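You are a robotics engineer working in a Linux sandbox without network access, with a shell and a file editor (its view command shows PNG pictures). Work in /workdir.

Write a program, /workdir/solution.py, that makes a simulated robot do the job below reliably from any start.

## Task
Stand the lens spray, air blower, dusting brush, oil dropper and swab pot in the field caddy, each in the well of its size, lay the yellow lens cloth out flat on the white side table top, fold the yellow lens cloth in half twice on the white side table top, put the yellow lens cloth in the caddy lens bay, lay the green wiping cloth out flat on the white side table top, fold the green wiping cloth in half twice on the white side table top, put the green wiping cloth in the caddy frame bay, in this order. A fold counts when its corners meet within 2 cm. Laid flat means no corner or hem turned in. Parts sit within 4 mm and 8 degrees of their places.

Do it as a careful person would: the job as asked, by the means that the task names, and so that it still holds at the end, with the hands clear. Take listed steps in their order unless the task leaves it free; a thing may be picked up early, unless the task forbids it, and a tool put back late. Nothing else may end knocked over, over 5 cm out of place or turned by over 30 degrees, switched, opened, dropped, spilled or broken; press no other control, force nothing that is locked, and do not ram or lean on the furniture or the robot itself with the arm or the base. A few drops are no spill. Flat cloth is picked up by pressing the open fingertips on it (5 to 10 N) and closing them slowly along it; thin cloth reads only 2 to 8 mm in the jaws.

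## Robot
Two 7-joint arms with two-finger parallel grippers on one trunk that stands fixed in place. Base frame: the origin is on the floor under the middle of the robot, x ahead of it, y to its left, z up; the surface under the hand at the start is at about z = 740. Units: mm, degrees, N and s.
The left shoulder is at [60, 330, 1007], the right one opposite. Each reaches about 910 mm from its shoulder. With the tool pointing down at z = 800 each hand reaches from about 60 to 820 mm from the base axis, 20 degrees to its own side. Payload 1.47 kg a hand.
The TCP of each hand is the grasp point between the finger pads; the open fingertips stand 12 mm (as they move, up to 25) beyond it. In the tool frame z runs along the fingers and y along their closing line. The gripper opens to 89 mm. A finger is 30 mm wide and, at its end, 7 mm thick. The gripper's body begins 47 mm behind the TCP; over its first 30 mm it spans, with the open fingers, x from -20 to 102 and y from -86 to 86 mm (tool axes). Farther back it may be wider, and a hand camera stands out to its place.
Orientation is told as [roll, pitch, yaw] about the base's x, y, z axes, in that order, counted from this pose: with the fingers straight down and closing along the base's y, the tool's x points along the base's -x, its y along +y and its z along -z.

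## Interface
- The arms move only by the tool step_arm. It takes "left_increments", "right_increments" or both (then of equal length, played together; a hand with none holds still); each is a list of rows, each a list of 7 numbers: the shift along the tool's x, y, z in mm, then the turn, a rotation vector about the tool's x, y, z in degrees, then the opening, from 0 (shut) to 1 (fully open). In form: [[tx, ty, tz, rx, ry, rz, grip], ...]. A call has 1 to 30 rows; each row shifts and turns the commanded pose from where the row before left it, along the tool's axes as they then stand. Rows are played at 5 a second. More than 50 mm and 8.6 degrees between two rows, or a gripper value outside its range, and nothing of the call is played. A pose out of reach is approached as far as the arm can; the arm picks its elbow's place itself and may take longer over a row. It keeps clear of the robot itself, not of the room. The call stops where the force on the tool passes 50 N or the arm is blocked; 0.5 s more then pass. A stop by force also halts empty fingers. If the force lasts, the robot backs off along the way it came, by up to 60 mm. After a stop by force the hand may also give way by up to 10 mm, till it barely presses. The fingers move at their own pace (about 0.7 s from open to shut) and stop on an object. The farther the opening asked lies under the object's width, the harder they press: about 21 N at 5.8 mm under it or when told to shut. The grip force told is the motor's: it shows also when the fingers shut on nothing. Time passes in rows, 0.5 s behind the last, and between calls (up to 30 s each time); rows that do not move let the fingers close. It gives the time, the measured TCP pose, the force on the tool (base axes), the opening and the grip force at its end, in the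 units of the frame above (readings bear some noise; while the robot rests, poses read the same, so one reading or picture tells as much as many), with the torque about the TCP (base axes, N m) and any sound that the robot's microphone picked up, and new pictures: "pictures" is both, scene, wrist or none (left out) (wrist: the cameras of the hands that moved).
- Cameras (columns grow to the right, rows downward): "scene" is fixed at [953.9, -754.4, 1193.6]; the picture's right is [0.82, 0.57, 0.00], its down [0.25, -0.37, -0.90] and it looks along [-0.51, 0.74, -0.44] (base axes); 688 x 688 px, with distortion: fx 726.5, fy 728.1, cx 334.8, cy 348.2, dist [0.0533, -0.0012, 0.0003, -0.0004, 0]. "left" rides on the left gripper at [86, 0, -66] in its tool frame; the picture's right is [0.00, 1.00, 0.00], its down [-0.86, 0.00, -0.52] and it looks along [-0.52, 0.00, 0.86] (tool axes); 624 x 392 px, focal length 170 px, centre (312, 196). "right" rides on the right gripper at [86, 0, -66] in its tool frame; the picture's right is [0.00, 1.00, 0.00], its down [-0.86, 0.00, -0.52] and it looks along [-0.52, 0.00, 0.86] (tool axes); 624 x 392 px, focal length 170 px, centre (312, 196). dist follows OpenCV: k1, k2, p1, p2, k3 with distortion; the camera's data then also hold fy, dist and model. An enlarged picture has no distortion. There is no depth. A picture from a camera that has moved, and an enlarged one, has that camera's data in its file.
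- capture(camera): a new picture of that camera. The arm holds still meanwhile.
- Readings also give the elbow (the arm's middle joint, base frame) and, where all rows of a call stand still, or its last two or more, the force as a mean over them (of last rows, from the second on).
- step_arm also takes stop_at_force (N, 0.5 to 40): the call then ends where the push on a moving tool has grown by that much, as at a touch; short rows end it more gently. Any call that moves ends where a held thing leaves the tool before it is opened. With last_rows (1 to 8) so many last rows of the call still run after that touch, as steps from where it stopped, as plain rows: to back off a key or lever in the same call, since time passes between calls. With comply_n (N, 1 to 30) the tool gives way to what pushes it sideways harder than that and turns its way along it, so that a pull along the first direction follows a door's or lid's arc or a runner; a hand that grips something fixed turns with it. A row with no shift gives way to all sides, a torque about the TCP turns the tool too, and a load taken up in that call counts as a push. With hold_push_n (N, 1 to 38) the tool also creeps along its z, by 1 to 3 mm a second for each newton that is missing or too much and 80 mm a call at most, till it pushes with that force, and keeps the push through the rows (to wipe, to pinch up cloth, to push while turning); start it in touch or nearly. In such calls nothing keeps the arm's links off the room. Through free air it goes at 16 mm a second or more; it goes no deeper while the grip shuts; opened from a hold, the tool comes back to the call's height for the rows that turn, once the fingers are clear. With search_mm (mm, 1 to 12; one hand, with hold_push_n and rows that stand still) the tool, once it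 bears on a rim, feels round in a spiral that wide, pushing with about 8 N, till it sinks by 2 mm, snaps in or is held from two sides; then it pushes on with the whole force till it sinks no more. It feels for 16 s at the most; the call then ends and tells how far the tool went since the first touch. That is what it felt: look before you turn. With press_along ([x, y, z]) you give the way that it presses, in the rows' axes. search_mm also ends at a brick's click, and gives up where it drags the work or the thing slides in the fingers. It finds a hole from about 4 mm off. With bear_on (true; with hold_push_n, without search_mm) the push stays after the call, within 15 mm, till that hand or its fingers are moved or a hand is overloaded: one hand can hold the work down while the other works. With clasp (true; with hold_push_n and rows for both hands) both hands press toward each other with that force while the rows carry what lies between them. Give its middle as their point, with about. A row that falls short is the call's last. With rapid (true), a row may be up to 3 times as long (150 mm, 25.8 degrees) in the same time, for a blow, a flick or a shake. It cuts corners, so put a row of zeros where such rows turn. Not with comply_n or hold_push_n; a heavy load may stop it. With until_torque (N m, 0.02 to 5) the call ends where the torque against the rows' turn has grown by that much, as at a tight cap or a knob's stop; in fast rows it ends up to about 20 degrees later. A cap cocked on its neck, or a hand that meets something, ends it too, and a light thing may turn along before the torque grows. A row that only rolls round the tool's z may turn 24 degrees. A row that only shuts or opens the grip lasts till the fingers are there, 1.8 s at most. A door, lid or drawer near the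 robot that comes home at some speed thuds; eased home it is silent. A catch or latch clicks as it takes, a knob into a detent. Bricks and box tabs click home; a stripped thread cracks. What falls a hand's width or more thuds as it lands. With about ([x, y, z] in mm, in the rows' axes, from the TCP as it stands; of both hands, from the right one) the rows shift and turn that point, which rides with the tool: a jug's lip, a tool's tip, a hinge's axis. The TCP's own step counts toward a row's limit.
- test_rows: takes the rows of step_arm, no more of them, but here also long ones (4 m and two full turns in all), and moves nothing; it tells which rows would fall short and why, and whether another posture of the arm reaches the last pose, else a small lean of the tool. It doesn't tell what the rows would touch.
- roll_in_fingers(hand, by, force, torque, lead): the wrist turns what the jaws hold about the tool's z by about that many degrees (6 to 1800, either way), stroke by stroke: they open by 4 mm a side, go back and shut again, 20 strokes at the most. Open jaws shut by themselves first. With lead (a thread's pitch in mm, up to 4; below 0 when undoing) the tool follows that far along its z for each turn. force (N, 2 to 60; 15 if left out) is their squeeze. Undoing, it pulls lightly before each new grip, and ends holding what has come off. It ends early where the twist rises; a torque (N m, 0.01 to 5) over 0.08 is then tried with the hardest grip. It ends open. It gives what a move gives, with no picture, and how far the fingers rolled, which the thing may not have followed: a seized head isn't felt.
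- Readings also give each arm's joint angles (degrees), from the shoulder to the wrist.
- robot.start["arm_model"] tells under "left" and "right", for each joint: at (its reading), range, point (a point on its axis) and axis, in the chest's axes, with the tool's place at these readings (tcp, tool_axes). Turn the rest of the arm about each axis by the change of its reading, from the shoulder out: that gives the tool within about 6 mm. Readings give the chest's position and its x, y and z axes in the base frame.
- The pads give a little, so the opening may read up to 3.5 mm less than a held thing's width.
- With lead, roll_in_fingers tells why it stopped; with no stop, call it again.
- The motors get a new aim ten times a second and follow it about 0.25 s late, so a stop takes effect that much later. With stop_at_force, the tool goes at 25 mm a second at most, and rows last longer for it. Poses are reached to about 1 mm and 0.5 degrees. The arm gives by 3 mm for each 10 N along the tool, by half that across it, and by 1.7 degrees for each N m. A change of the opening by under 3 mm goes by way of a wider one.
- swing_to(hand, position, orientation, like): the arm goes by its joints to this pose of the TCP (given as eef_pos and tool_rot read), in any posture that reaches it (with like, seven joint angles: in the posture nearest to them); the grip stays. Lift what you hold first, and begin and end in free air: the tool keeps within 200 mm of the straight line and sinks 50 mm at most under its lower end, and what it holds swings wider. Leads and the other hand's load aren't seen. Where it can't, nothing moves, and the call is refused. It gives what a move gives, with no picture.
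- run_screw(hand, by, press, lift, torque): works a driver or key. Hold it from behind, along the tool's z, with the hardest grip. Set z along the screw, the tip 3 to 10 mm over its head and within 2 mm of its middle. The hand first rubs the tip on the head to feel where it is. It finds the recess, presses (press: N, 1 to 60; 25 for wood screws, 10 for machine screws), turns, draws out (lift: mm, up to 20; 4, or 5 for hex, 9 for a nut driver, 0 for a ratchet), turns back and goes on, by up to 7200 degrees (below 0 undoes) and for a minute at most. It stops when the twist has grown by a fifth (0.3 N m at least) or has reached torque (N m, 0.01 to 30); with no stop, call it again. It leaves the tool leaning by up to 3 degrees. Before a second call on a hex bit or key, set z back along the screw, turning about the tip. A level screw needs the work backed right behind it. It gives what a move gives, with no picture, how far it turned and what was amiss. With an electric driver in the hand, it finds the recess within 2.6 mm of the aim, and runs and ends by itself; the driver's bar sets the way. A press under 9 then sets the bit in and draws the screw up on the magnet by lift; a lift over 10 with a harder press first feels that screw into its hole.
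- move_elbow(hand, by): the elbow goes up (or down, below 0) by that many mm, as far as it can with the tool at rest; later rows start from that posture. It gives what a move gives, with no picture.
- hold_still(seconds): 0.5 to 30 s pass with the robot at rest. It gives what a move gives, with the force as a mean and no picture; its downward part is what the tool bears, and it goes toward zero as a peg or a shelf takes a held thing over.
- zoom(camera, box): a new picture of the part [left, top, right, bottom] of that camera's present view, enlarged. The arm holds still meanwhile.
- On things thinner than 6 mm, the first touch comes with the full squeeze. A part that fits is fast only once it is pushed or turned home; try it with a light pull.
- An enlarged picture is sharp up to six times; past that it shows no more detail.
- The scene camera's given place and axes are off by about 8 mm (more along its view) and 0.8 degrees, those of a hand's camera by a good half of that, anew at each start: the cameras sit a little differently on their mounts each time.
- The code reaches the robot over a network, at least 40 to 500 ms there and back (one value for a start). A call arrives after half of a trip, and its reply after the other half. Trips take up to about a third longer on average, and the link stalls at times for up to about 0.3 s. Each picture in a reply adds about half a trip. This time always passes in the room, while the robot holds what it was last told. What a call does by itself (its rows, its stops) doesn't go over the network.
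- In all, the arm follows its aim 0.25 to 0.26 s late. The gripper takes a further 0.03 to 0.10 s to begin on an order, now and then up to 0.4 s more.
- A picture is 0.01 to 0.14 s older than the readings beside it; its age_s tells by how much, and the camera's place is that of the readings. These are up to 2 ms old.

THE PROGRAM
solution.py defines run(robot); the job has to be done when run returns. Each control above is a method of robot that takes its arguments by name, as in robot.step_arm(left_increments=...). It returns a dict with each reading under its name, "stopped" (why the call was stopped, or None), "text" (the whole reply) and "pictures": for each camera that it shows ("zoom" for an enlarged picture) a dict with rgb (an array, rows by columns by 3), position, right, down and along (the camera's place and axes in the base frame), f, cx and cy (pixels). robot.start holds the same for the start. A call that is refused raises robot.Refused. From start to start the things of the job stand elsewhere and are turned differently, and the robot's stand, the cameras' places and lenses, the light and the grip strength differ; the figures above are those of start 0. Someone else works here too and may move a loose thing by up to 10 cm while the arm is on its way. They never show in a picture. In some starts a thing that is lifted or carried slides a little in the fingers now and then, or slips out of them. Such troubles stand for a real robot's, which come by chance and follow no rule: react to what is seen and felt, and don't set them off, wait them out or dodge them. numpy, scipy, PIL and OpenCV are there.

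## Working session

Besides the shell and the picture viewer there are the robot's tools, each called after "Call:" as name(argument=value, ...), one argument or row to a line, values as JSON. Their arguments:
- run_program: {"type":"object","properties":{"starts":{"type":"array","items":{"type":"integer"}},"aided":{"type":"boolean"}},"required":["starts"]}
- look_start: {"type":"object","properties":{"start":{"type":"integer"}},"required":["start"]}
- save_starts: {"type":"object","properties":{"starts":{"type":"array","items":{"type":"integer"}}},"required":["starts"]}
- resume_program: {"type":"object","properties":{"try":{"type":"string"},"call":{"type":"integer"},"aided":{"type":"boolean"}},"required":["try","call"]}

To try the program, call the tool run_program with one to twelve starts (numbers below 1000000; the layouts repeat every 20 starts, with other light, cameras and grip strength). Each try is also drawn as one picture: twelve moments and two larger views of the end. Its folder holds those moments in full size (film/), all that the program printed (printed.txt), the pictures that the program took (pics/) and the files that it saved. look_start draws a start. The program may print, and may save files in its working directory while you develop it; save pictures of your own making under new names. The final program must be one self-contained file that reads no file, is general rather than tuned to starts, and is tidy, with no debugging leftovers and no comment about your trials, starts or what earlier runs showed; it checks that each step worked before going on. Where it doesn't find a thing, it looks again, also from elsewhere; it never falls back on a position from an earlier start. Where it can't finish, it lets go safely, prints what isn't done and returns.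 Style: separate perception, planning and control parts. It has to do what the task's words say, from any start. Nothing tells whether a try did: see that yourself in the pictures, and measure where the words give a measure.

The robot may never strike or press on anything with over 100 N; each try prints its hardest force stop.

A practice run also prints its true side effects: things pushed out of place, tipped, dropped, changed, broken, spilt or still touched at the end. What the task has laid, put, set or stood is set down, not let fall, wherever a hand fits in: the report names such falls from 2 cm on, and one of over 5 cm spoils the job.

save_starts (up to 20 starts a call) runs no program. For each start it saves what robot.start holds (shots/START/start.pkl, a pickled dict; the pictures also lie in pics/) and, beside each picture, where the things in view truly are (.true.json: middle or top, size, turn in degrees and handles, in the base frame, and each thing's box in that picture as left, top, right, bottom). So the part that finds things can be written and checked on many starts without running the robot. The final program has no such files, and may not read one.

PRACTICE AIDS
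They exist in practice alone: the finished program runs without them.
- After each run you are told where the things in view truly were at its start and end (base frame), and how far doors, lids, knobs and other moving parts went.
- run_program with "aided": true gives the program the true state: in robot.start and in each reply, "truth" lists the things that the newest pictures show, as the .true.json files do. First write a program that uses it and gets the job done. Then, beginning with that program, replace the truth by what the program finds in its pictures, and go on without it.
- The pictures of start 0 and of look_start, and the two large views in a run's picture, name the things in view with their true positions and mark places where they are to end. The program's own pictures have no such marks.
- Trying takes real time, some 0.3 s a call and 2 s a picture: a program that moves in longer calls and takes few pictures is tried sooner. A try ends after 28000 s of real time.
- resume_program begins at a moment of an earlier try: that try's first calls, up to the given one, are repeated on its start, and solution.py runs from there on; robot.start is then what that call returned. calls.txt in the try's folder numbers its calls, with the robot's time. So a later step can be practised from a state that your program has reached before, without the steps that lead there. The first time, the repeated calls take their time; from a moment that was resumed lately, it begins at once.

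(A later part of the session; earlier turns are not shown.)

View /workdir/viz/s0.png

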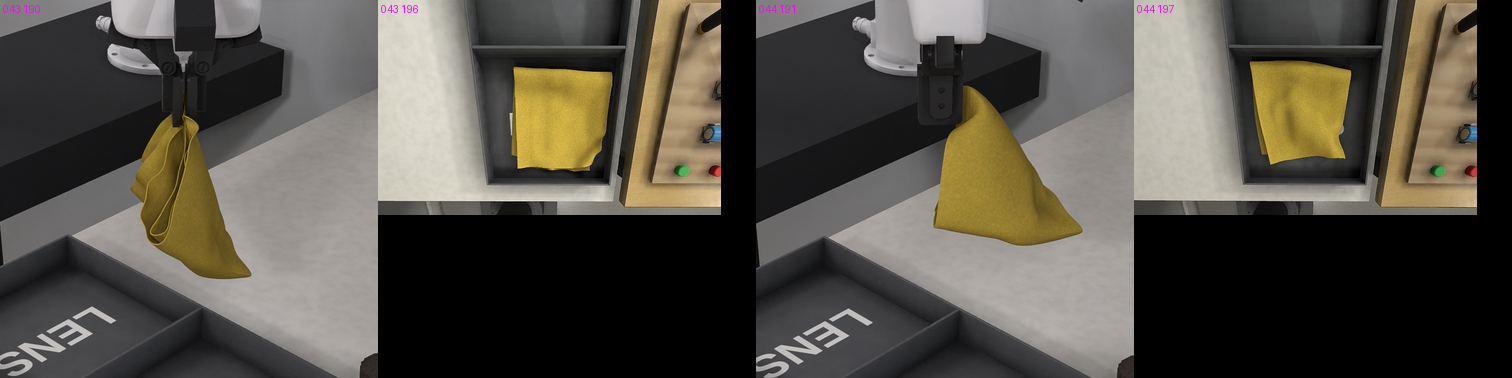

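```bash
cd /workdir; wc -l src/*.py dev/*.py; cat src/a_common.py src/e_plan2.py
```

```text
   159 src/a_common.py
   193 src/b_view.py
   273 src/c_things.py
   110 src/d_cloth.py
   319 src/e_plan.py
   149 src/e_plan2.py
   172 src/f_arms.py
   342 src/g_tools.py
   196 src/h_cloths.py
    50 dev/base.py
    42 dev/cal_test.py
    25 dev/cl0.py
    68 dev/cl1.py
   188 dev/cl2.py
    82 dev/ctl.py
     9 dev/ed.py
    59 dev/exp.py
    40 dev/fake.py
    15 dev/grip_test.py
    46 dev/harness.py
    19 dev/ik.py
     9 dev/io_.py
    32 dev/items0.py
     9 dev/jl.py
     4 dev/last.py
     4 dev/lib.py
    19 dev/off.py
    29 dev/ortho.py
    21 dev/prof_test.py
    20 dev/replay.py
    29 dev/rs.py
    15 dev/seq.py
    13 dev/sheet.py
     8 dev/show.py
    24 dev/t_cal.py
     9 dev/t_held.py
    15 dev/t_things.py
    35 dev/wells_test.py
  2851 total
"""Packs the field caddy: five tools into their wells, two cloths laid flat, folded and stowed.

The file has four parts: what is known beforehand, perception, planning and control. The job
itself, which strings them together, comes last. Units are mm, degrees, N and s, in the base frame.
"""
import functools
import itertools
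from collections import namedtuple

import cv2
import numpy as np
from scipy import ndimage
from scipy.optimize import least_squares, minimize
from scipy.spatial.transform import Rotation

# ======================================================================================
# Known shapes and small helpers
# ======================================================================================

HANDS = ("left", "right")
SHOULDER = {"left": np.array([60.0, 330.0, 1007.0]), "right": np.array([60.0, -330.0, 1007.0])}
FULL_GAP = 89.0
UP = np.array([0.0, 0.0, 1.0])
TOOL_AT_ZERO = np.diag([-1.0, 1.0, -1.0])

# The hand cameras, in tool axes.
CAMERA_PLACE = np.array([86.0, 0.0, -66.0])
CAMERA_AXES = np.array([[0.0, 1.0, 0.0], [-0.856, 0.0, -0.518], [-0.518, 0.0, 0.856]]).T
CAMERA_FOCAL, PICTURE_SIZE = 170.0, np.array([624.0, 392.0])

TABLE_Z = 740.0
TABLE_SIZE = np.array([570.0, 763.0])

# The caddy, in its own frame: x along it toward the wells, heights over the table.
CADDY_SIZE = np.array([456.0, 182.0])
CADDY_FLOOR, CADDY_RIM, CADDY_WALL = 4.0, 30.0, 34.0
BAY_SIZE = np.array([162.0, 176.0])

# profile: (height, radius) from the foot up; paint: (up to this height, colour);
# well: its middle in the caddy; hold: height of the TCP and how far it stays behind the axis;
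# width: between the jaws; balance: the height at which it is taken when it has fallen over.
Tool = namedtuple("Tool", "name profile paint well well_radius hold width balance")
TOOLS = (
    Tool("lens spray", ((0, 16), (67, 16), (75, 9.5), (85, 9.5), (85.1, 6.5), (99, 6.5)),
         ((28, "white"), (58, "sky"), (99, "white")), (128.0, 0.0), 17.0, (62.0, 8.0), 32.0, 45.0),
    Tool("air blower", ((0, 19), (28, 19), (44, 22), (56, 22), (70, 17), (78, 6), (118, 2)),
         ((78, "red"), (118, "dark")), (192.0, 43.0), 20.0, (62.0, 8.0), 44.0, 48.0),
    Tool("dusting brush", ((0, 12), (58, 12), (82, 14.5), (88, 10), (90, 4)),
         ((46, "tan"), (58, "white"), (90, "dark")), (128.0, 60.0), 13.0, (59.0, 14.0), 24.0, 40.0),
    Tool("oil dropper", ((0, 8), (42, 8), (45, 5), (54, 5), (54.1, 2.5), (64, 1.6)),
         ((45, "orange"), (64, "dark")), (128.0, -60.0), 9.0, (58.0, 3.0), 16.0, 34.0),
    Tool("swab pot", ((0, 24), (68, 24), (68.1, 25), (80, 25)),
         ((68, "blue"), (80, "white")), (192.0, -43.0), 25.0, (75.0, 5.0), 50.0, 45.0),
)

# bay: its middle in the caddy; way: the bay's diagonal along which the hand has room to lay it.
Cloth = namedtuple("Cloth", "name colour bay way")
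CLOTHS = (Cloth("yellow lens cloth", "yellow", (-144.0, 0.0), -133.0),
          Cloth("green wiping cloth", "green", (21.0, 0.0), -47.0))

# A hand's pose: the TCP, the bearing of its camera side, the fingers' lean toward that side, and
# their lean to the left of it.
Pose = namedtuple("Pose", "pos heading tilt roll", defaults=(0.0,))


class Trouble(Exception):
    """A step cannot be finished."""


def pose_at(xy, z, *angles):
    return Pose(at_height(xy, z), *(float(angle) for angle in (*angles, 0, 0)[:3]))


def raised(pose, z):
    return pose_at(pose.pos, z, *pose[1:])


def shifted_by(pose, shift):
    return pose_at(pose.pos[:2] + shift, pose.pos[2], *pose[1:])


def wrap(angle):
    return (angle + 180.0) % 360.0 - 180.0


def toward(angle):
    return np.array([np.cos(np.radians(angle)), np.sin(np.radians(angle))])


def bearing(vector):
    return float(np.degrees(np.arctan2(vector[1], vector[0])))


def turned(angle):
    """The matrix of a turn in the table's plane."""
    c, s = toward(angle)
    return np.array([[c, -s], [s, c]])


def length(vector):
    return np.linalg.norm(vector, axis=-1)


def unit(vector):
    return vector / np.maximum(length(vector), 1e-9)[..., None]


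def at_height(xy, z):
    xy = np.asarray(xy, float)[..., :2]
    return np.concatenate([xy, np.full(xy.shape[:-1] + (1,), float(z))], axis=-1)


def box_corners(size):
    return np.array([[1, 1], [-1, 1], [-1, -1], [1, -1]]) * np.asarray(size, float) / 2


def tool_axes(heading, tilt, roll=0.0):
    return Rotation.from_euler("ZYX", [heading, -tilt, 180.0 + roll], degrees=True).as_matrix()


def read_pose(reply, hand):
    """The measured TCP and tool axes of a hand."""
    spin = Rotation.from_euler("xyz", reply[hand + "_tool_rot"], degrees=True).as_matrix()
    return np.array(reply[hand + "_eef_pos"], float), spin @ TOOL_AT_ZERO


def fingertip(gap):
    """How far the fingertips stand beyond the TCP at this opening."""
    return float(np.sqrt(55.0 ** 2 - (gap / 2 - 9.0) ** 2) - 30.0)


def gripper_boxes(gap):
    """The gripper as boxes (low corner, high corner) in tool axes; the first four are fingers."""
    half, tip = gap / 2, fingertip(gap)
    boxes = []
    for x, y0, y1, z0, z1 in ((15, half, half + 7, tip - 10, tip),
                              (16, half, half + 14, tip - 42, tip - 10),
                              (16, half - 3, half + 34, tip - 72, tip - 40),
                              (8, 0, half + 42, -100, tip - 60)):
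        boxes += [((-x, y0, z0), (x, y1, z1)), ((-x, -y1, z0), (x, -y0, z1))]
    boxes += [((-22, -54, -80), (22, 54, -47)), ((-38, -54, -150), (38, 54, -80)),
              ((-60, -22, -122), (-30, 22, -78)), ((70, -16, -100), (108, 16, -62)),
              ((-45, -45, -260), (45, 45, -150))]
    return np.array(boxes, float)


class Frame:
    """A place and turn in the table's plane."""

    def __init__(self, origin, angle):
        self.origin, self.angle = np.array(origin, float), float(angle)

    def to_base(self, local):
        return self.origin + np.asarray(local, float) @ turned(self.angle).T

    def to_local(self, xy):
        return (np.asarray(xy, float)[..., :2] - self.origin) @ turned(self.angle)




# ======================================================================================
# Planning: the cloths' ways
# ======================================================================================

PINCH_Z = 772.0   # the TCP's height with nearly shut fingertips just over the table
CORNER_GAP = 26.0

# Where a hand pinches: its pose, the jaws' gap, and the way toward the finger that stays in place.
Pinch = namedtuple("Pinch", "pose gap anchor")


def lane(scene):
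    """The near end of the free strip beside the caddy, along which the cloths are laid."""
    near_edge = scene.table.origin[0] - TABLE_SIZE[0] / 2
    caddy_side = scene.caddy.to_base(box_corners(CADDY_SIZE))[:, 1].max()
    return np.array([max(near_edge + 30, 310), caddy_side + 162])


def within_reach(hand, pose, tilts=(0, 10, 20, 30, 40)):
    """The pose, tilted by as little more as brings it within reach, or else nearest to that."""
    return max((pose._replace(tilt=pose.tilt + tilt) for tilt in tilts),
               key=lambda trial: min(reach_margin(hand, trial), 8))


def pinch_near(hand, outline, tip, line, heading, margin, scene):
    """The pinch nearest to a tip that has both fingertips on the cloth, the inner one along `line`
    from the outer one. None if the hand can't get there."""
    finger = (CORNER_GAP / 2 + 3.5) * toward(line)
    spots = outline.points[length(outline.points - tip) < 70]
    spots = spots[(np.minimum(outline.depth(spots + finger), outline.depth(spots - finger)) >= margin)
                  & over_table(scene.table, spots, 25)]
    if not len(spots):
        return None
    spot = spots[length(spots - tip).argmin()]
    if spot[1] > scene.table.origin[1] + TABLE_SIZE[1] / 2 - 95:
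        return None
    in_caddy = (abs(scene.caddy.to_local(spot)) < CADDY_SIZE / 2).all()
    pose = pose_at(spot, PINCH_Z + CADDY_FLOOR * in_caddy, heading)
    pose = within_reach(hand, pose, (0, 10, 20))
    if reach_margin(hand, pose) < 8 or clearance(pose, CORNER_GAP, scene.blocks()) < 6:
        return None
    return Pinch(pose, CORNER_GAP, toward(line))


def pair_worth(outline, a, b, trailing):
    """How likely two tips are neighbouring corners, or will at least lay some bare."""
    span = length(a.place - b.place)
    across = (outline.points[::7] - a.place) @ turned(90) @ unit(b.place - a.place)
    beyond = min((across > 8).mean(), (across < -8).mean())
    side_long = np.exp(-((span - CLOTH_SIDE + 5) / 22) ** 2)
    behind = unit((a.place + b.place) / 2 - outline.middle) @ trailing
    return (a.sharpness + b.sharpness + 2 * a.sharpness * b.sharpness * side_long
            + min(span, CLOTH_SIDE) / 100 - 1.5 * (span > CLOTH_SIDE + 22) - 2 * beyond + 0.6 * behind)


def plan_pair(outline, scene, trailing, luck):
    """A Pinch for each hand, at the two tips by which the cloth is best hung out, or None."""
    choices = []
    for left, right in itertools.permutations(outline.tips(), 2):
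        turn = abs(wrap(bearing(left.place - right.place) - 90))
        if turn < 95 and length(left.place - right.place) > 170:
            choices.append((pair_worth(outline, left, right, trailing) - turn / 120 + luck(),
                            left.place, right.place))
    margin = 9 if outline.area > 0.45 * CLOTH_SIDE ** 2 else 13
    for worth, left, right in sorted(choices, key=lambda choice: -choice[0]):
        heading = wrap(bearing(left - right) - 90)
        pinches = {"left": pinch_near("left", outline, left, heading - 90, heading, margin, scene),
                   "right": pinch_near("right", outline, right, heading + 90, heading, margin, scene)}
        if all(pinches.values()) and length(pinches["left"].pose.pos - pinches["right"].pose.pos) > 130:
            note('  pair', left, right, worth)
            return pinches
    return None


def plan_single(outline, scene, luck):
    """A Pinch for one hand, at a tip of the cloth if one can be got at, else farther in, or None."""
    tips = sorted(outline.tips(), key=lambda tip: -tip.sharpness - luck())
    inner = outline.points[::max(outline.area // 12, 1)]
    for place in [tip.place for tip in tips] + sorted(inner, key=lambda _: luck()):
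        for hand, turn in itertools.product(HANDS, (0, 45, -45, 90)):
            line = bearing(outline.middle - place) + turn
            pinch = pinch_near(hand, outline, place, line, easy_heading(hand, place, line + 90, 180),
                               13, scene)
            if pinch is not None:
                note('  single', hand, place)
                return {hand: pinch}
    return None


def carried(poses, middle, z, turn=0.0, span=None):
    """The poses of hands that hold a cloth, moved together to have their middle there, turned, and
    set this far apart."""
    centre = np.mean([pose.pos[:2] for pose in poses.values()], axis=0)
    moved = {}
    for hand, pose in poses.items():
        arm = turned(turn) @ (pose.pos[:2] - centre)
        goal = pose_at(middle + (arm if span is None else unit(arm) * span / 2), z, pose.heading + turn)
        moved[hand] = within_reach(hand, goal)
    return moved


def plan_halving(outline):
    """Pinches at the middles of a flat cloth's left and right edges."""
    middles = outline.edge_middles()
    left, right = middles[middles[:, 1].argmax()], middles[middles[:, 1].argmin()]
    inward, heading = 14.0 * unit(right - left), bearing(left - right)
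    return {"left": Pinch(pose_at(left + inward, PINCH_Z, heading), 34.0, np.zeros(2)),
            "right": Pinch(pose_at(right - inward, PINCH_Z, heading), 34.0, np.zeros(2))}


def plan_quartering(outline):
    """The pinch at the middle of a halved cloth's fold, which lies on its far side."""
    middles = outline.edge_middles()
    fold, inward = middles[middles[:, 0].argmax()], unit(outline.box.mean(axis=0) - middles[middles[:, 0].argmax()])
    return {"right": Pinch(pose_at(fold + 16 * inward, PINCH_Z, bearing(-inward)), 40.0, np.zeros(2))}


def plan_lifting(outline, skew=37.0):
    """The grasp round a quartered cloth's far corner, where its two folds meet, and the way from there
    to its loose corners. Jaws set askew like this keep the layers from shifting."""
    index = outline.box[:, 0].argmax()
    apex = outline.rim[length(outline.rim - outline.box[index]).argmin()]
    diagonal = unit(outline.box[index - 2] - outline.box[index])
    inward = turned(-skew) @ diagonal
    pose = pose_at(apex + 16 * turned(90) @ inward, PINCH_Z - 3, bearing(inward) - 90)
    pose = pose._replace(heading=easy_heading("right", apex, pose.heading))
    return {"right": Pinch(pose, 40.0, inward)}, diagonal


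def sloping_run(end, way, tilt, stations):
    """The poses of a hand that lays what hangs from it, at (distance before the end, height)."""
    return [pose_at(end - before * toward(way), z, way + 90, tilt) for before, z in stations]


def plan_quarter_run(scene):
    """The run that lays the quartered cloth in the lane, where the right hand can take it up again."""
    end = lane(scene) + (235, 0)
    while reach_margin("right", pose_at(end + (25, 15), 850, 50)) < 15:
        end -= (5, 0)
    return sloping_run(end, 0, 45, ((225, 935), (200, 918), (150, 897), (30, 785), (0, 774)))


def plan_bay_run(scene, cloth):
    """The run that lays the quartered cloth along the diagonal of its bay."""
    way = scene.caddy.angle + cloth.way
    return sloping_run(scene.caddy.to_base(cloth.bay) + 62 * toward(way), way, BAY_TILT,
                       ((225, 960), (200, 925), (150, 903), (20, 790), (0, 778)))
```

```bash
cd /workdir; cat src/h_cloths.py; cat dev/exp.py
```

```text
# ======================================================================================
# Control: laying out, folding and stowing the cloths
# ======================================================================================

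class ClothWork:
    """Every move hangs a cloth from the fingers and lays it down along a slope, so that it trails flat."""

    def __init__(self, arms, lookout):
        self.arms, self.lookout, self.scene = arms, lookout, lookout.scene
        self.random = np.random.default_rng(0)
        self.place = self.trailing = None

    def stow(self, cloth):
        """Lays a cloth flat, folds it twice and puts it in its bay; begins anew where a step miscarries."""
        self.place, self.trailing = self.scene.heaps.pop(cloth).frame.origin, np.zeros(2)
        outline = self.look(cloth)
        for _ in range(ROUNDS):
            outline = self.lay_flat(cloth, outline)
            for step, worked in ((self.halve, Outline.is_halved), (self.quarter, Outline.is_quartered),
                                 (self.put_in_bay, lambda seen: self.in_bay(cloth, seen))):
                outline, done = self.attempt(cloth, step, outline)
                note('STEP', step.__name__, done, worked(outline))
                if not (done and worked(outline)):
                    break
            else:
                return
        raise Trouble(f"the {cloth.name} did not keep its folds")

    def look(self, cloth):
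        outline = self.lookout.cloth_outline(cloth, self.place)
        self.place = outline.middle
        note('SEEN', cloth.colour, outline.area, outline.size, outline.corner_gaps(), true_state(cloth))
        return outline

    def attempt(self, cloth, step, outline):
        """Does a step, again if its pinch came up empty. Gives the new outline and whether it was done."""
        for _ in range(3):
            done = step(cloth, outline)
            outline = self.look(cloth)
            if done:
                break
        return outline, done

    def lay_flat(self, cloth, outline):
        for count in range(LAYS):
            if count and outline.is_flat():
                return outline

            def luck():
                return self.random.uniform(0.0, 0.01 + 0.4 * max(count - 3, 0))

            pair = plan_pair(outline, self.scene, self.trailing, luck)
            pinches = pair or plan_single(outline, self.scene, luck)
            if pinches is None:
                raise Trouble(f"the {cloth.name} lies out of reach")
            if self.pinch(pinches):
                (self.hang_out if pair else self.draw_out)(outline, list(pinches))
            outline = self.look(cloth)
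        raise Trouble(f"the {cloth.name} could not be laid flat")

    def held(self, hands):
        return {hand: self.arms.pose[hand] for hand in hands}

    def move(self, *keys, **options):
        """Takes the hands through these sets of poses, and on to the last if the cloth slips on the way."""
        routes = {hand: [key[hand] for key in keys] for hand in keys[0]}
        for _ in range(3):
            stopped = self.arms.follow(routes, eased=True, **options)
            if not stopped or "left the tool" not in stopped:
                return
            routes = {hand: route[-1:] for hand, route in routes.items()}

    def pinch(self, pinches, push=7.0, lean=0.0):
        """Gathers cloth between the fingers. False, and up again, unless each hand has got some."""
        arms, gap = self.arms, next(iter(pinches.values())).gap
        if len(pinches) == 1:
            self.lookout.free_hand(*pinches)
        arms.follow({hand: [arms.lifted(hand, 900), within_reach(hand, raised(pinch.pose, 900))]
                     for hand, pinch in pinches.items()}, gap=gap)
        if lean:
            arms.lean_elbow("right", lean)
        arms.follow({hand: [raised(pinch.pose, 810), raised(pinch.pose, 790), pinch.pose]
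                     for hand, pinch in pinches.items()}, rest=1)
        if all(arms.reached(hand, pinch.pose) for hand, pinch in pinches.items()):
            pressing = {"hold_push_n": push} if push else {}
            if push:
                arms.set_gaps(pinches, gap, 3, **pressing)
            gaps = [*np.linspace(gap, 8, int(gap / 5) + 1)[1:], 0.0, 0.0, 0.0, 0.0]
            arms.play({hand: [(shifted_by(arms.pose[hand], pinch.anchor * (gap - max(each, 2)) / 2), each)
                              for each in gaps] for hand, pinch in pinches.items()}, **pressing)
            note('  pinched', [(arms.opening(hand), arms.position(hand)) for hand in pinches])
            if all(arms.opening(hand) > 0.5 for hand in pinches):
                return True
            self.release(pinches, gap)
        note('  not pinched', [arms.position(hand) - pinch.pose.pos for hand, pinch in pinches.items()])
        return False

    def release(self, hands, gap, spread=0.0):
        """Opens the fingers and lifts them. With spread 1, only the outer fingers of two hands move."""
        arms, poses = self.arms, self.held(hands)
        middle = np.mean([pose.pos[:2] for pose in poses.values()], axis=0)
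        note('  release', [(arms.opening(hand), arms.position(hand)) for hand in hands])
        arms.play({hand: [(shifted_by(pose, spread * unit(pose.pos[:2] - middle) * each / 2), each)
                          for each in (gap / 3, gap * 2 / 3, gap, gap)] for hand, pose in poses.items()})
        arms.follow({hand: [raised(arms.pose[hand], arms.pose[hand].pos[2] + 50)] for hand in hands}, step=25)

    def draw_out(self, outline, hands):
        """Lifts a heap by one point and lays it at a slant across the lane."""
        hand, near = hands[0], lane(self.scene)
        start, end = near + (((20, 190), (270, -100)) if hand == "left" else ((20, -100), (270, 60)))
        poses = self.held(hands)
        here = poses[hand].pos[:2]
        while reach_margin(hand, pose_at(end, PINCH_Z, bearing(end - SHOULDER[hand][:2]))) < 10:
            end = end + 10 * unit(start - end)
        turn = easy_heading(hand, end, bearing(end - start) + 90, 180) - poses[hand].heading
        self.move(carried(poses, (here + outline.middle) / 2, 900),
                  carried(poses, (outline.middle + start) / 2, 1060, turn / 2),
                  carried(poses, start, 1130, turn), rest=1)
        self.move(carried(poses, start + 0.1 * (end - start), 1090, turn),
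                  carried(poses, end + 0.1 * (start - end), 790, turn), carried(poses, end, PINCH_Z, turn))
        self.release(hands, CORNER_GAP)
        self.place, self.trailing = (start + end) / 2, unit(start - end)

    def hang_out(self, outline, hands):
        """Lifts a cloth by two points, draws the edge between them taut and lays it along the lane."""
        arms, poses = self.arms, self.held(hands)
        left, right = (poses[hand].pos[:2] for hand in HANDS)
        middle, turn = (left + right) / 2, wrap(90 - bearing(left - right))
        way = np.array([-np.sign((turned(turn) @ (outline.middle - middle))[0]), 0.0])
        start, end = (lane(self.scene) + (147.5, 0) + 147.5 * side * way for side in (-1, 1))
        self.move(carried(poses, (middle + outline.middle) / 2, 880, 0.2 * turn),
                  carried(poses, middle + 0.7 * (start - middle), 1020, 0.7 * turn),
                  carried(poses, start, 1040, turn), rest=2)
        taut = carried(poses, start, 1040, turn, max(270, length(left - right)))
        arms.follow({hand: [pose] for hand, pose in taut.items()}, step=3, stop_at_force=2.0)
        span = length((arms.position("left") - arms.position("right"))[:2]) - 6
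        note('  span', length(left - right), span, turn, way)
        end += (0, max(span / 2 - 120, 0))
        self.move(*(carried(poses, place, z, turn, span) for place, z in
                    ((start + 10 * way, 995), (end - 50 * way, 785), (end, PINCH_Z - 2))))
        self.release(hands, CORNER_GAP, spread=1.0)
        self.place, self.trailing = end - 115 * way, -way

    def halve(self, cloth, outline):
        """Lifts the cloth by its middle line, so that its halves hang together, and lays it down."""
        if not self.pinch(plan_halving(outline)):
            return False
        poses, end = self.held(HANDS), lane(self.scene) + (200, 0)
        left, right = (poses[hand].pos[:2] for hand in HANDS)
        middle, turn = (left + right) / 2, wrap(90 - bearing(left - right))
        self.move(carried(poses, middle, 850), carried(poses, (middle + end - (160, 0)) / 2, 900, turn / 2),
                  carried(poses, end - (160, 0), 900, turn), step=30, rest=2)
        self.move(*(carried(poses, end - (before, 0), z, turn) for before, z in
                    ((140, 868), (40, 785), (0, PINCH_Z - 2))), step=30)
        self.release(HANDS, 20.0)
        self.place, self.trailing = end - (60, 0), np.array([-1.0, 0.0])
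        return True

    def quarter(self, cloth, outline):
        """Lifts the halved cloth by the middle of its fold and lays it down with its corners trailing."""
        if not self.pinch(plan_quartering(outline), push=8.0):
            return False
        pose, run = self.arms.pose["right"], plan_quarter_run(self.scene)
        inward = -toward(pose.heading)
        self.glide(pose_at(pose.pos[:2] + 10 * inward, 850, pose.heading, 13),
                   pose_at(pose.pos[:2] + 40 * inward, 940, 0.7 * pose.heading + 27, 36), run[0], rest=1)
        self.glide(*run[1:], step=35)
        self.release(["right"], 20.0)
        self.place = run[-1].pos[:2] - (64, 0)
        return True

    def put_in_bay(self, cloth, outline):
        """Lifts the quartered cloth by its folded corner and lays it along the diagonal of its bay."""
        pinches, diagonal = plan_lifting(outline, SKEW)
        if not self.pinch(pinches, push=0.0, lean=BAY_LEAN):
            return False
        pose, run = self.arms.pose["right"], plan_bay_run(self.scene, cloth)
        note('  bay room', clearance(run[-1], 16, self.scene.blocks()))
        self.glide(pose_at(pose.pos[:2] + 40 * diagonal, 850, pose.heading, 0.6 * BAY_TILT),
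                   pose_at(pose.pos[:2] + 100 * diagonal, 960, (pose.heading + run[0].heading) / 2, BAY_TILT), run[0], rest=1)
        self.glide(*run[1:], step=30)
        self.release(["right"], 16.0)
        self.place = self.scene.caddy.to_base(cloth.bay)
        return True

    def glide(self, *poses, **options):
        self.move(*({"right": pose} for pose in poses), **options)

    def in_bay(self, cloth, outline):
        inside = abs(self.scene.caddy.to_local(outline.rim) - cloth.bay) < BAY_SIZE / 2 + 6
        return bool(inside.all()) and outline.is_quartered()


ROUNDS, LAYS, SKEW, BAY_TILT, BAY_LEAN = 4, 12, 37.0, 35.0, 30.0
from rs import *
import glob
def variant(base,V):
    n=max(int(d.split('/')[-1][:3]) for d in glob.glob('/workdir/runs/[0-9]*'))
    return V[min(n-base,len(V)-1)]
def look_t(arms,c,label,hand='right'):
    arms.look(hand); note(label,'sp %.0f/%.0f'%(spread(c),spread(c,3)),true_state(c))
def iron(w,o,hand='right',push=8):
    arms=w.arms; b=o.box[np.argsort(o.box[:,0])][2:]; b=b[np.argsort(b[:,1])]; u=unit(b[1]-b[0]); inw=turned(90)@u
    for s in np.linspace(22,length(b[1]-b[0])-22,6):
        p=pose_at(b[0]+s*u+8*inw,PINCH_Z+20,bearing(u))
        arms.go(hand,raised(p,max(arms.pose[hand].pos[2],800)) if s>23 else raised(p,900),p,gap=0.)
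        arms.go(hand,raised(p,762),stop_at_force=push); arms.go(hand,raised(p,800))
def quarter(w,c,o,gap=40.,inset=16,tilt=45,skew=0,push=8,log=True,slow=1.,early=0):
    arms=w.arms; m=o.edge_middles(); f=m[m[:,0].argmax()]; inw=unit(o.box.mean(0)-f)
    if not w.pinch({'right':Pinch(pose_at(f+inset*inw,PINCH_Z+(gap>50)*3,bearing(-inw)),gap,np.zeros(2))},push=push): return
    pose=arms.pose['right']; run=[p._replace(tilt=tilt,heading=90+skew,pos=p.pos+(0,0,0)) for p in plan_quarter_run(w.scene)]
    if early: w.glide(*[pose_at(pose.pos[:2]+d*inw,768+h,pose.heading,min(t,early)) for d,h,t in ((0,15,12),(8,45,32),(30,85,55),(55,125,70),(65,172,70))],run[0],rest=1)
    else: w.glide(pose_at(pose.pos[:2]+10*inw,850,pose.heading,.3*tilt),pose_at(pose.pos[:2]+40*inw,940,.7*pose.heading+.3*(90+skew),.8*tilt),run[0],rest=1,step=44*slow)
    if log: look_t(arms,c,'hang')
    w.glide(*run[1:],step=35*slow)
    w.release(['right'],20.); w.place=run[-1].pos[:2]-(64,0); o=w.look(c); note('RESULT %.0f/%.0f'%(spread(c),spread(c,3))); return o
def leaned(pose,way,ang):
    """fingers trail behind a hand that moves along way"""
    R=Rotation.from_rotvec(np.radians(ang)*np.r_[toward(way+90),0]).as_matrix()@tool_axes(*pose[1:])
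    h,d,r=Rotation.from_matrix(R).as_euler('ZYX',degrees=True)
    return Pose(pose.pos,pose.heading+wrap(h-pose.heading),-d,wrap(r-180))
def quarter2(w,c,o,gap=62.,inset=16,tilt=52,early=70,lean=0,st=((245,935),(220,905),(135,865),(30,788),(0,774)),head=90):
    arms=w.arms; m=o.edge_middles(); f=m[m[:,0].argmax()]; inw=unit(o.box.mean(0)-f)
    if not w.pinch({'right':Pinch(pose_at(f+inset*inw,PINCH_Z+2,bearing(-inw)),gap,np.zeros(2))},push=8): return
    pose=arms.pose['right']; end=plan_quarter_run(w.scene)[-1].pos[:2]+(-5,0)
    run=[leaned(pose_at(end-(b,0),z+lean*.3*(z<780),head,tilt),0,lean*k) for (b,z),k in zip(st,(0,.2,.6,1,1))]
    w.glide(*[pose_at(pose.pos[:2]+d*inw,768+h,pose.heading,min(t,early)) for d,h,t in ((0,15,12),(8,45,32),(30,85,55),(55,125,70),(65,172,70))],run[0],rest=1)
    look_t(arms,c,'hang'); w.glide(*run[1:],step=35)
    w.release(['right'],20.); w.place=end-(64,0); o=w.look(c); note('RESULT %.0f/%.0f'%(spread(c),spread(c,3))); return o
def jog(w,c,o,depth=20,to=24,gap=80.):
    arms=w.arms; i=o.box[:,0].argmin(); u=unit(o.box[i-2]-o.box[i]); tip=tc(c)[:,:2].mean(0); P=tip+(depth-15)*u
    w.lookout.free_hand('right'); p=pose_at(P,800,bearing(u)); arms.go('right',raised(p,900),p,gap=gap); arms.go('right',raised(p,750),stop_at_force=2)
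    z0=arms.position('right')[2]+fingertip(0)-fingertip(gap)-fingertip(0)+1.0
    arms.play({'right':[(raised(p,z0+fingertip(g)),g) for g in [*np.linspace(gap,to,8),to,to,*np.linspace(to,gap,4)]]})
    arms.go('right',raised(p,850)); o=w.look(c); note('JOG %.0f/%.0f'%(spread(c),spread(c,3))); return o
def flank(w,c,o,side=-1,inner=34,gap=50,roll=1.5,push=5,way=180):
    arms=w.arms; i=o.box[:,0].argmax(); j=max(((i+1)%4,(i-1)%4),key=lambda k:side*o.box[k][1]); e=(o.box[i]+o.box[j])/2; u=unit(o.box.mean(0)-e)
    near=o.rim[abs((o.rim-e)@turned(90)@u)<15]; e=e+u*((near-e)@u).min()
    H=easy_heading('right',e,bearing(u)+90,180)
    if not sweep(w,'right',e,u,inner=inner,gap=gap,push=push,roll=roll,head=H): return
    look_t(arms,c,'pinched'); p=arms.pose['right']; B=w.scene.caddy.to_base(c.bay); H2=easy_heading('right',B,H+way-bearing(-u)); f=toward(way); end=B+40*f
    run=[pose_at(end-b*f,z,H2) for b,z in ((115,925),(112,880),(95,860),(20,795),(0,777))]
    w.glide(pose_at(p.pos[:2]+20*u,820,H),pose_at(p.pos[:2]+70*u,900,H),pose_at(p.pos[:2]+70*u,925,H+.2*(H2-H)),run[0],rest=1)
    look_t(arms,c,'hang'); scene_peek(arms.robot,arms.position('right')-(0,0,70),120); w.glide(*run[1:],step=30); w.release(['right'],20.); w.place=B; o=w.look(c); note('BAY %.0f/%.0f'%(spread(c),spread(c,3))); return o
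def tipcarry(w,c,o,mode='diag',inner=30,gap=48,roll=3.,push=6,cover=20,tilt=0,way=-133,rel=20.):
    arms=w.arms; i=o.box[:,0].argmin(); u=unit(o.box[i-2]-o.box[i]); C=tc(c)[:,:2]; tip=C.mean(0)
    if mode=='diag': H=wrap(bearing(u)-90); ok=sweep(w,'right',tip,u,inner=inner,gap=gap,push=push,roll=roll,head=H)
    if mode=='side': H=bearing(u); ok=w.pinch({'right':Pinch(pose_at(tip+(cover-15)*u,PINCH_Z+4,H),70.,np.zeros(2))},push=4)
    if not ok: return
    look_t(arms,c,'pinched'); p=arms.pose['right']; B=w.scene.caddy.to_base(c.bay); H2=easy_heading('right',B,H+way-bearing(-u)); f=toward(way); end=B+66*f
    run=[pose_at(end-b*f,z,H2,tilt) for b,z in ((170,970),(165,935),(135,895),(20,795),(0,776))]
    w.glide(pose_at(p.pos[:2]+30*u,830,H),pose_at(p.pos[:2]+110*u,945,H),pose_at(p.pos[:2]+110*u,970,H+.2*(H2-H)),run[0],rest=1)
    look_t(arms,c,'hang'); scene_peek(arms.robot,arms.position('right')-(0,0,90),130); w.glide(*run[1:],step=30); w.release(['right'],rel); w.place=B; o=w.look(c); note('BAY %.0f/%.0f'%(spread(c),spread(c,3))); return o
```

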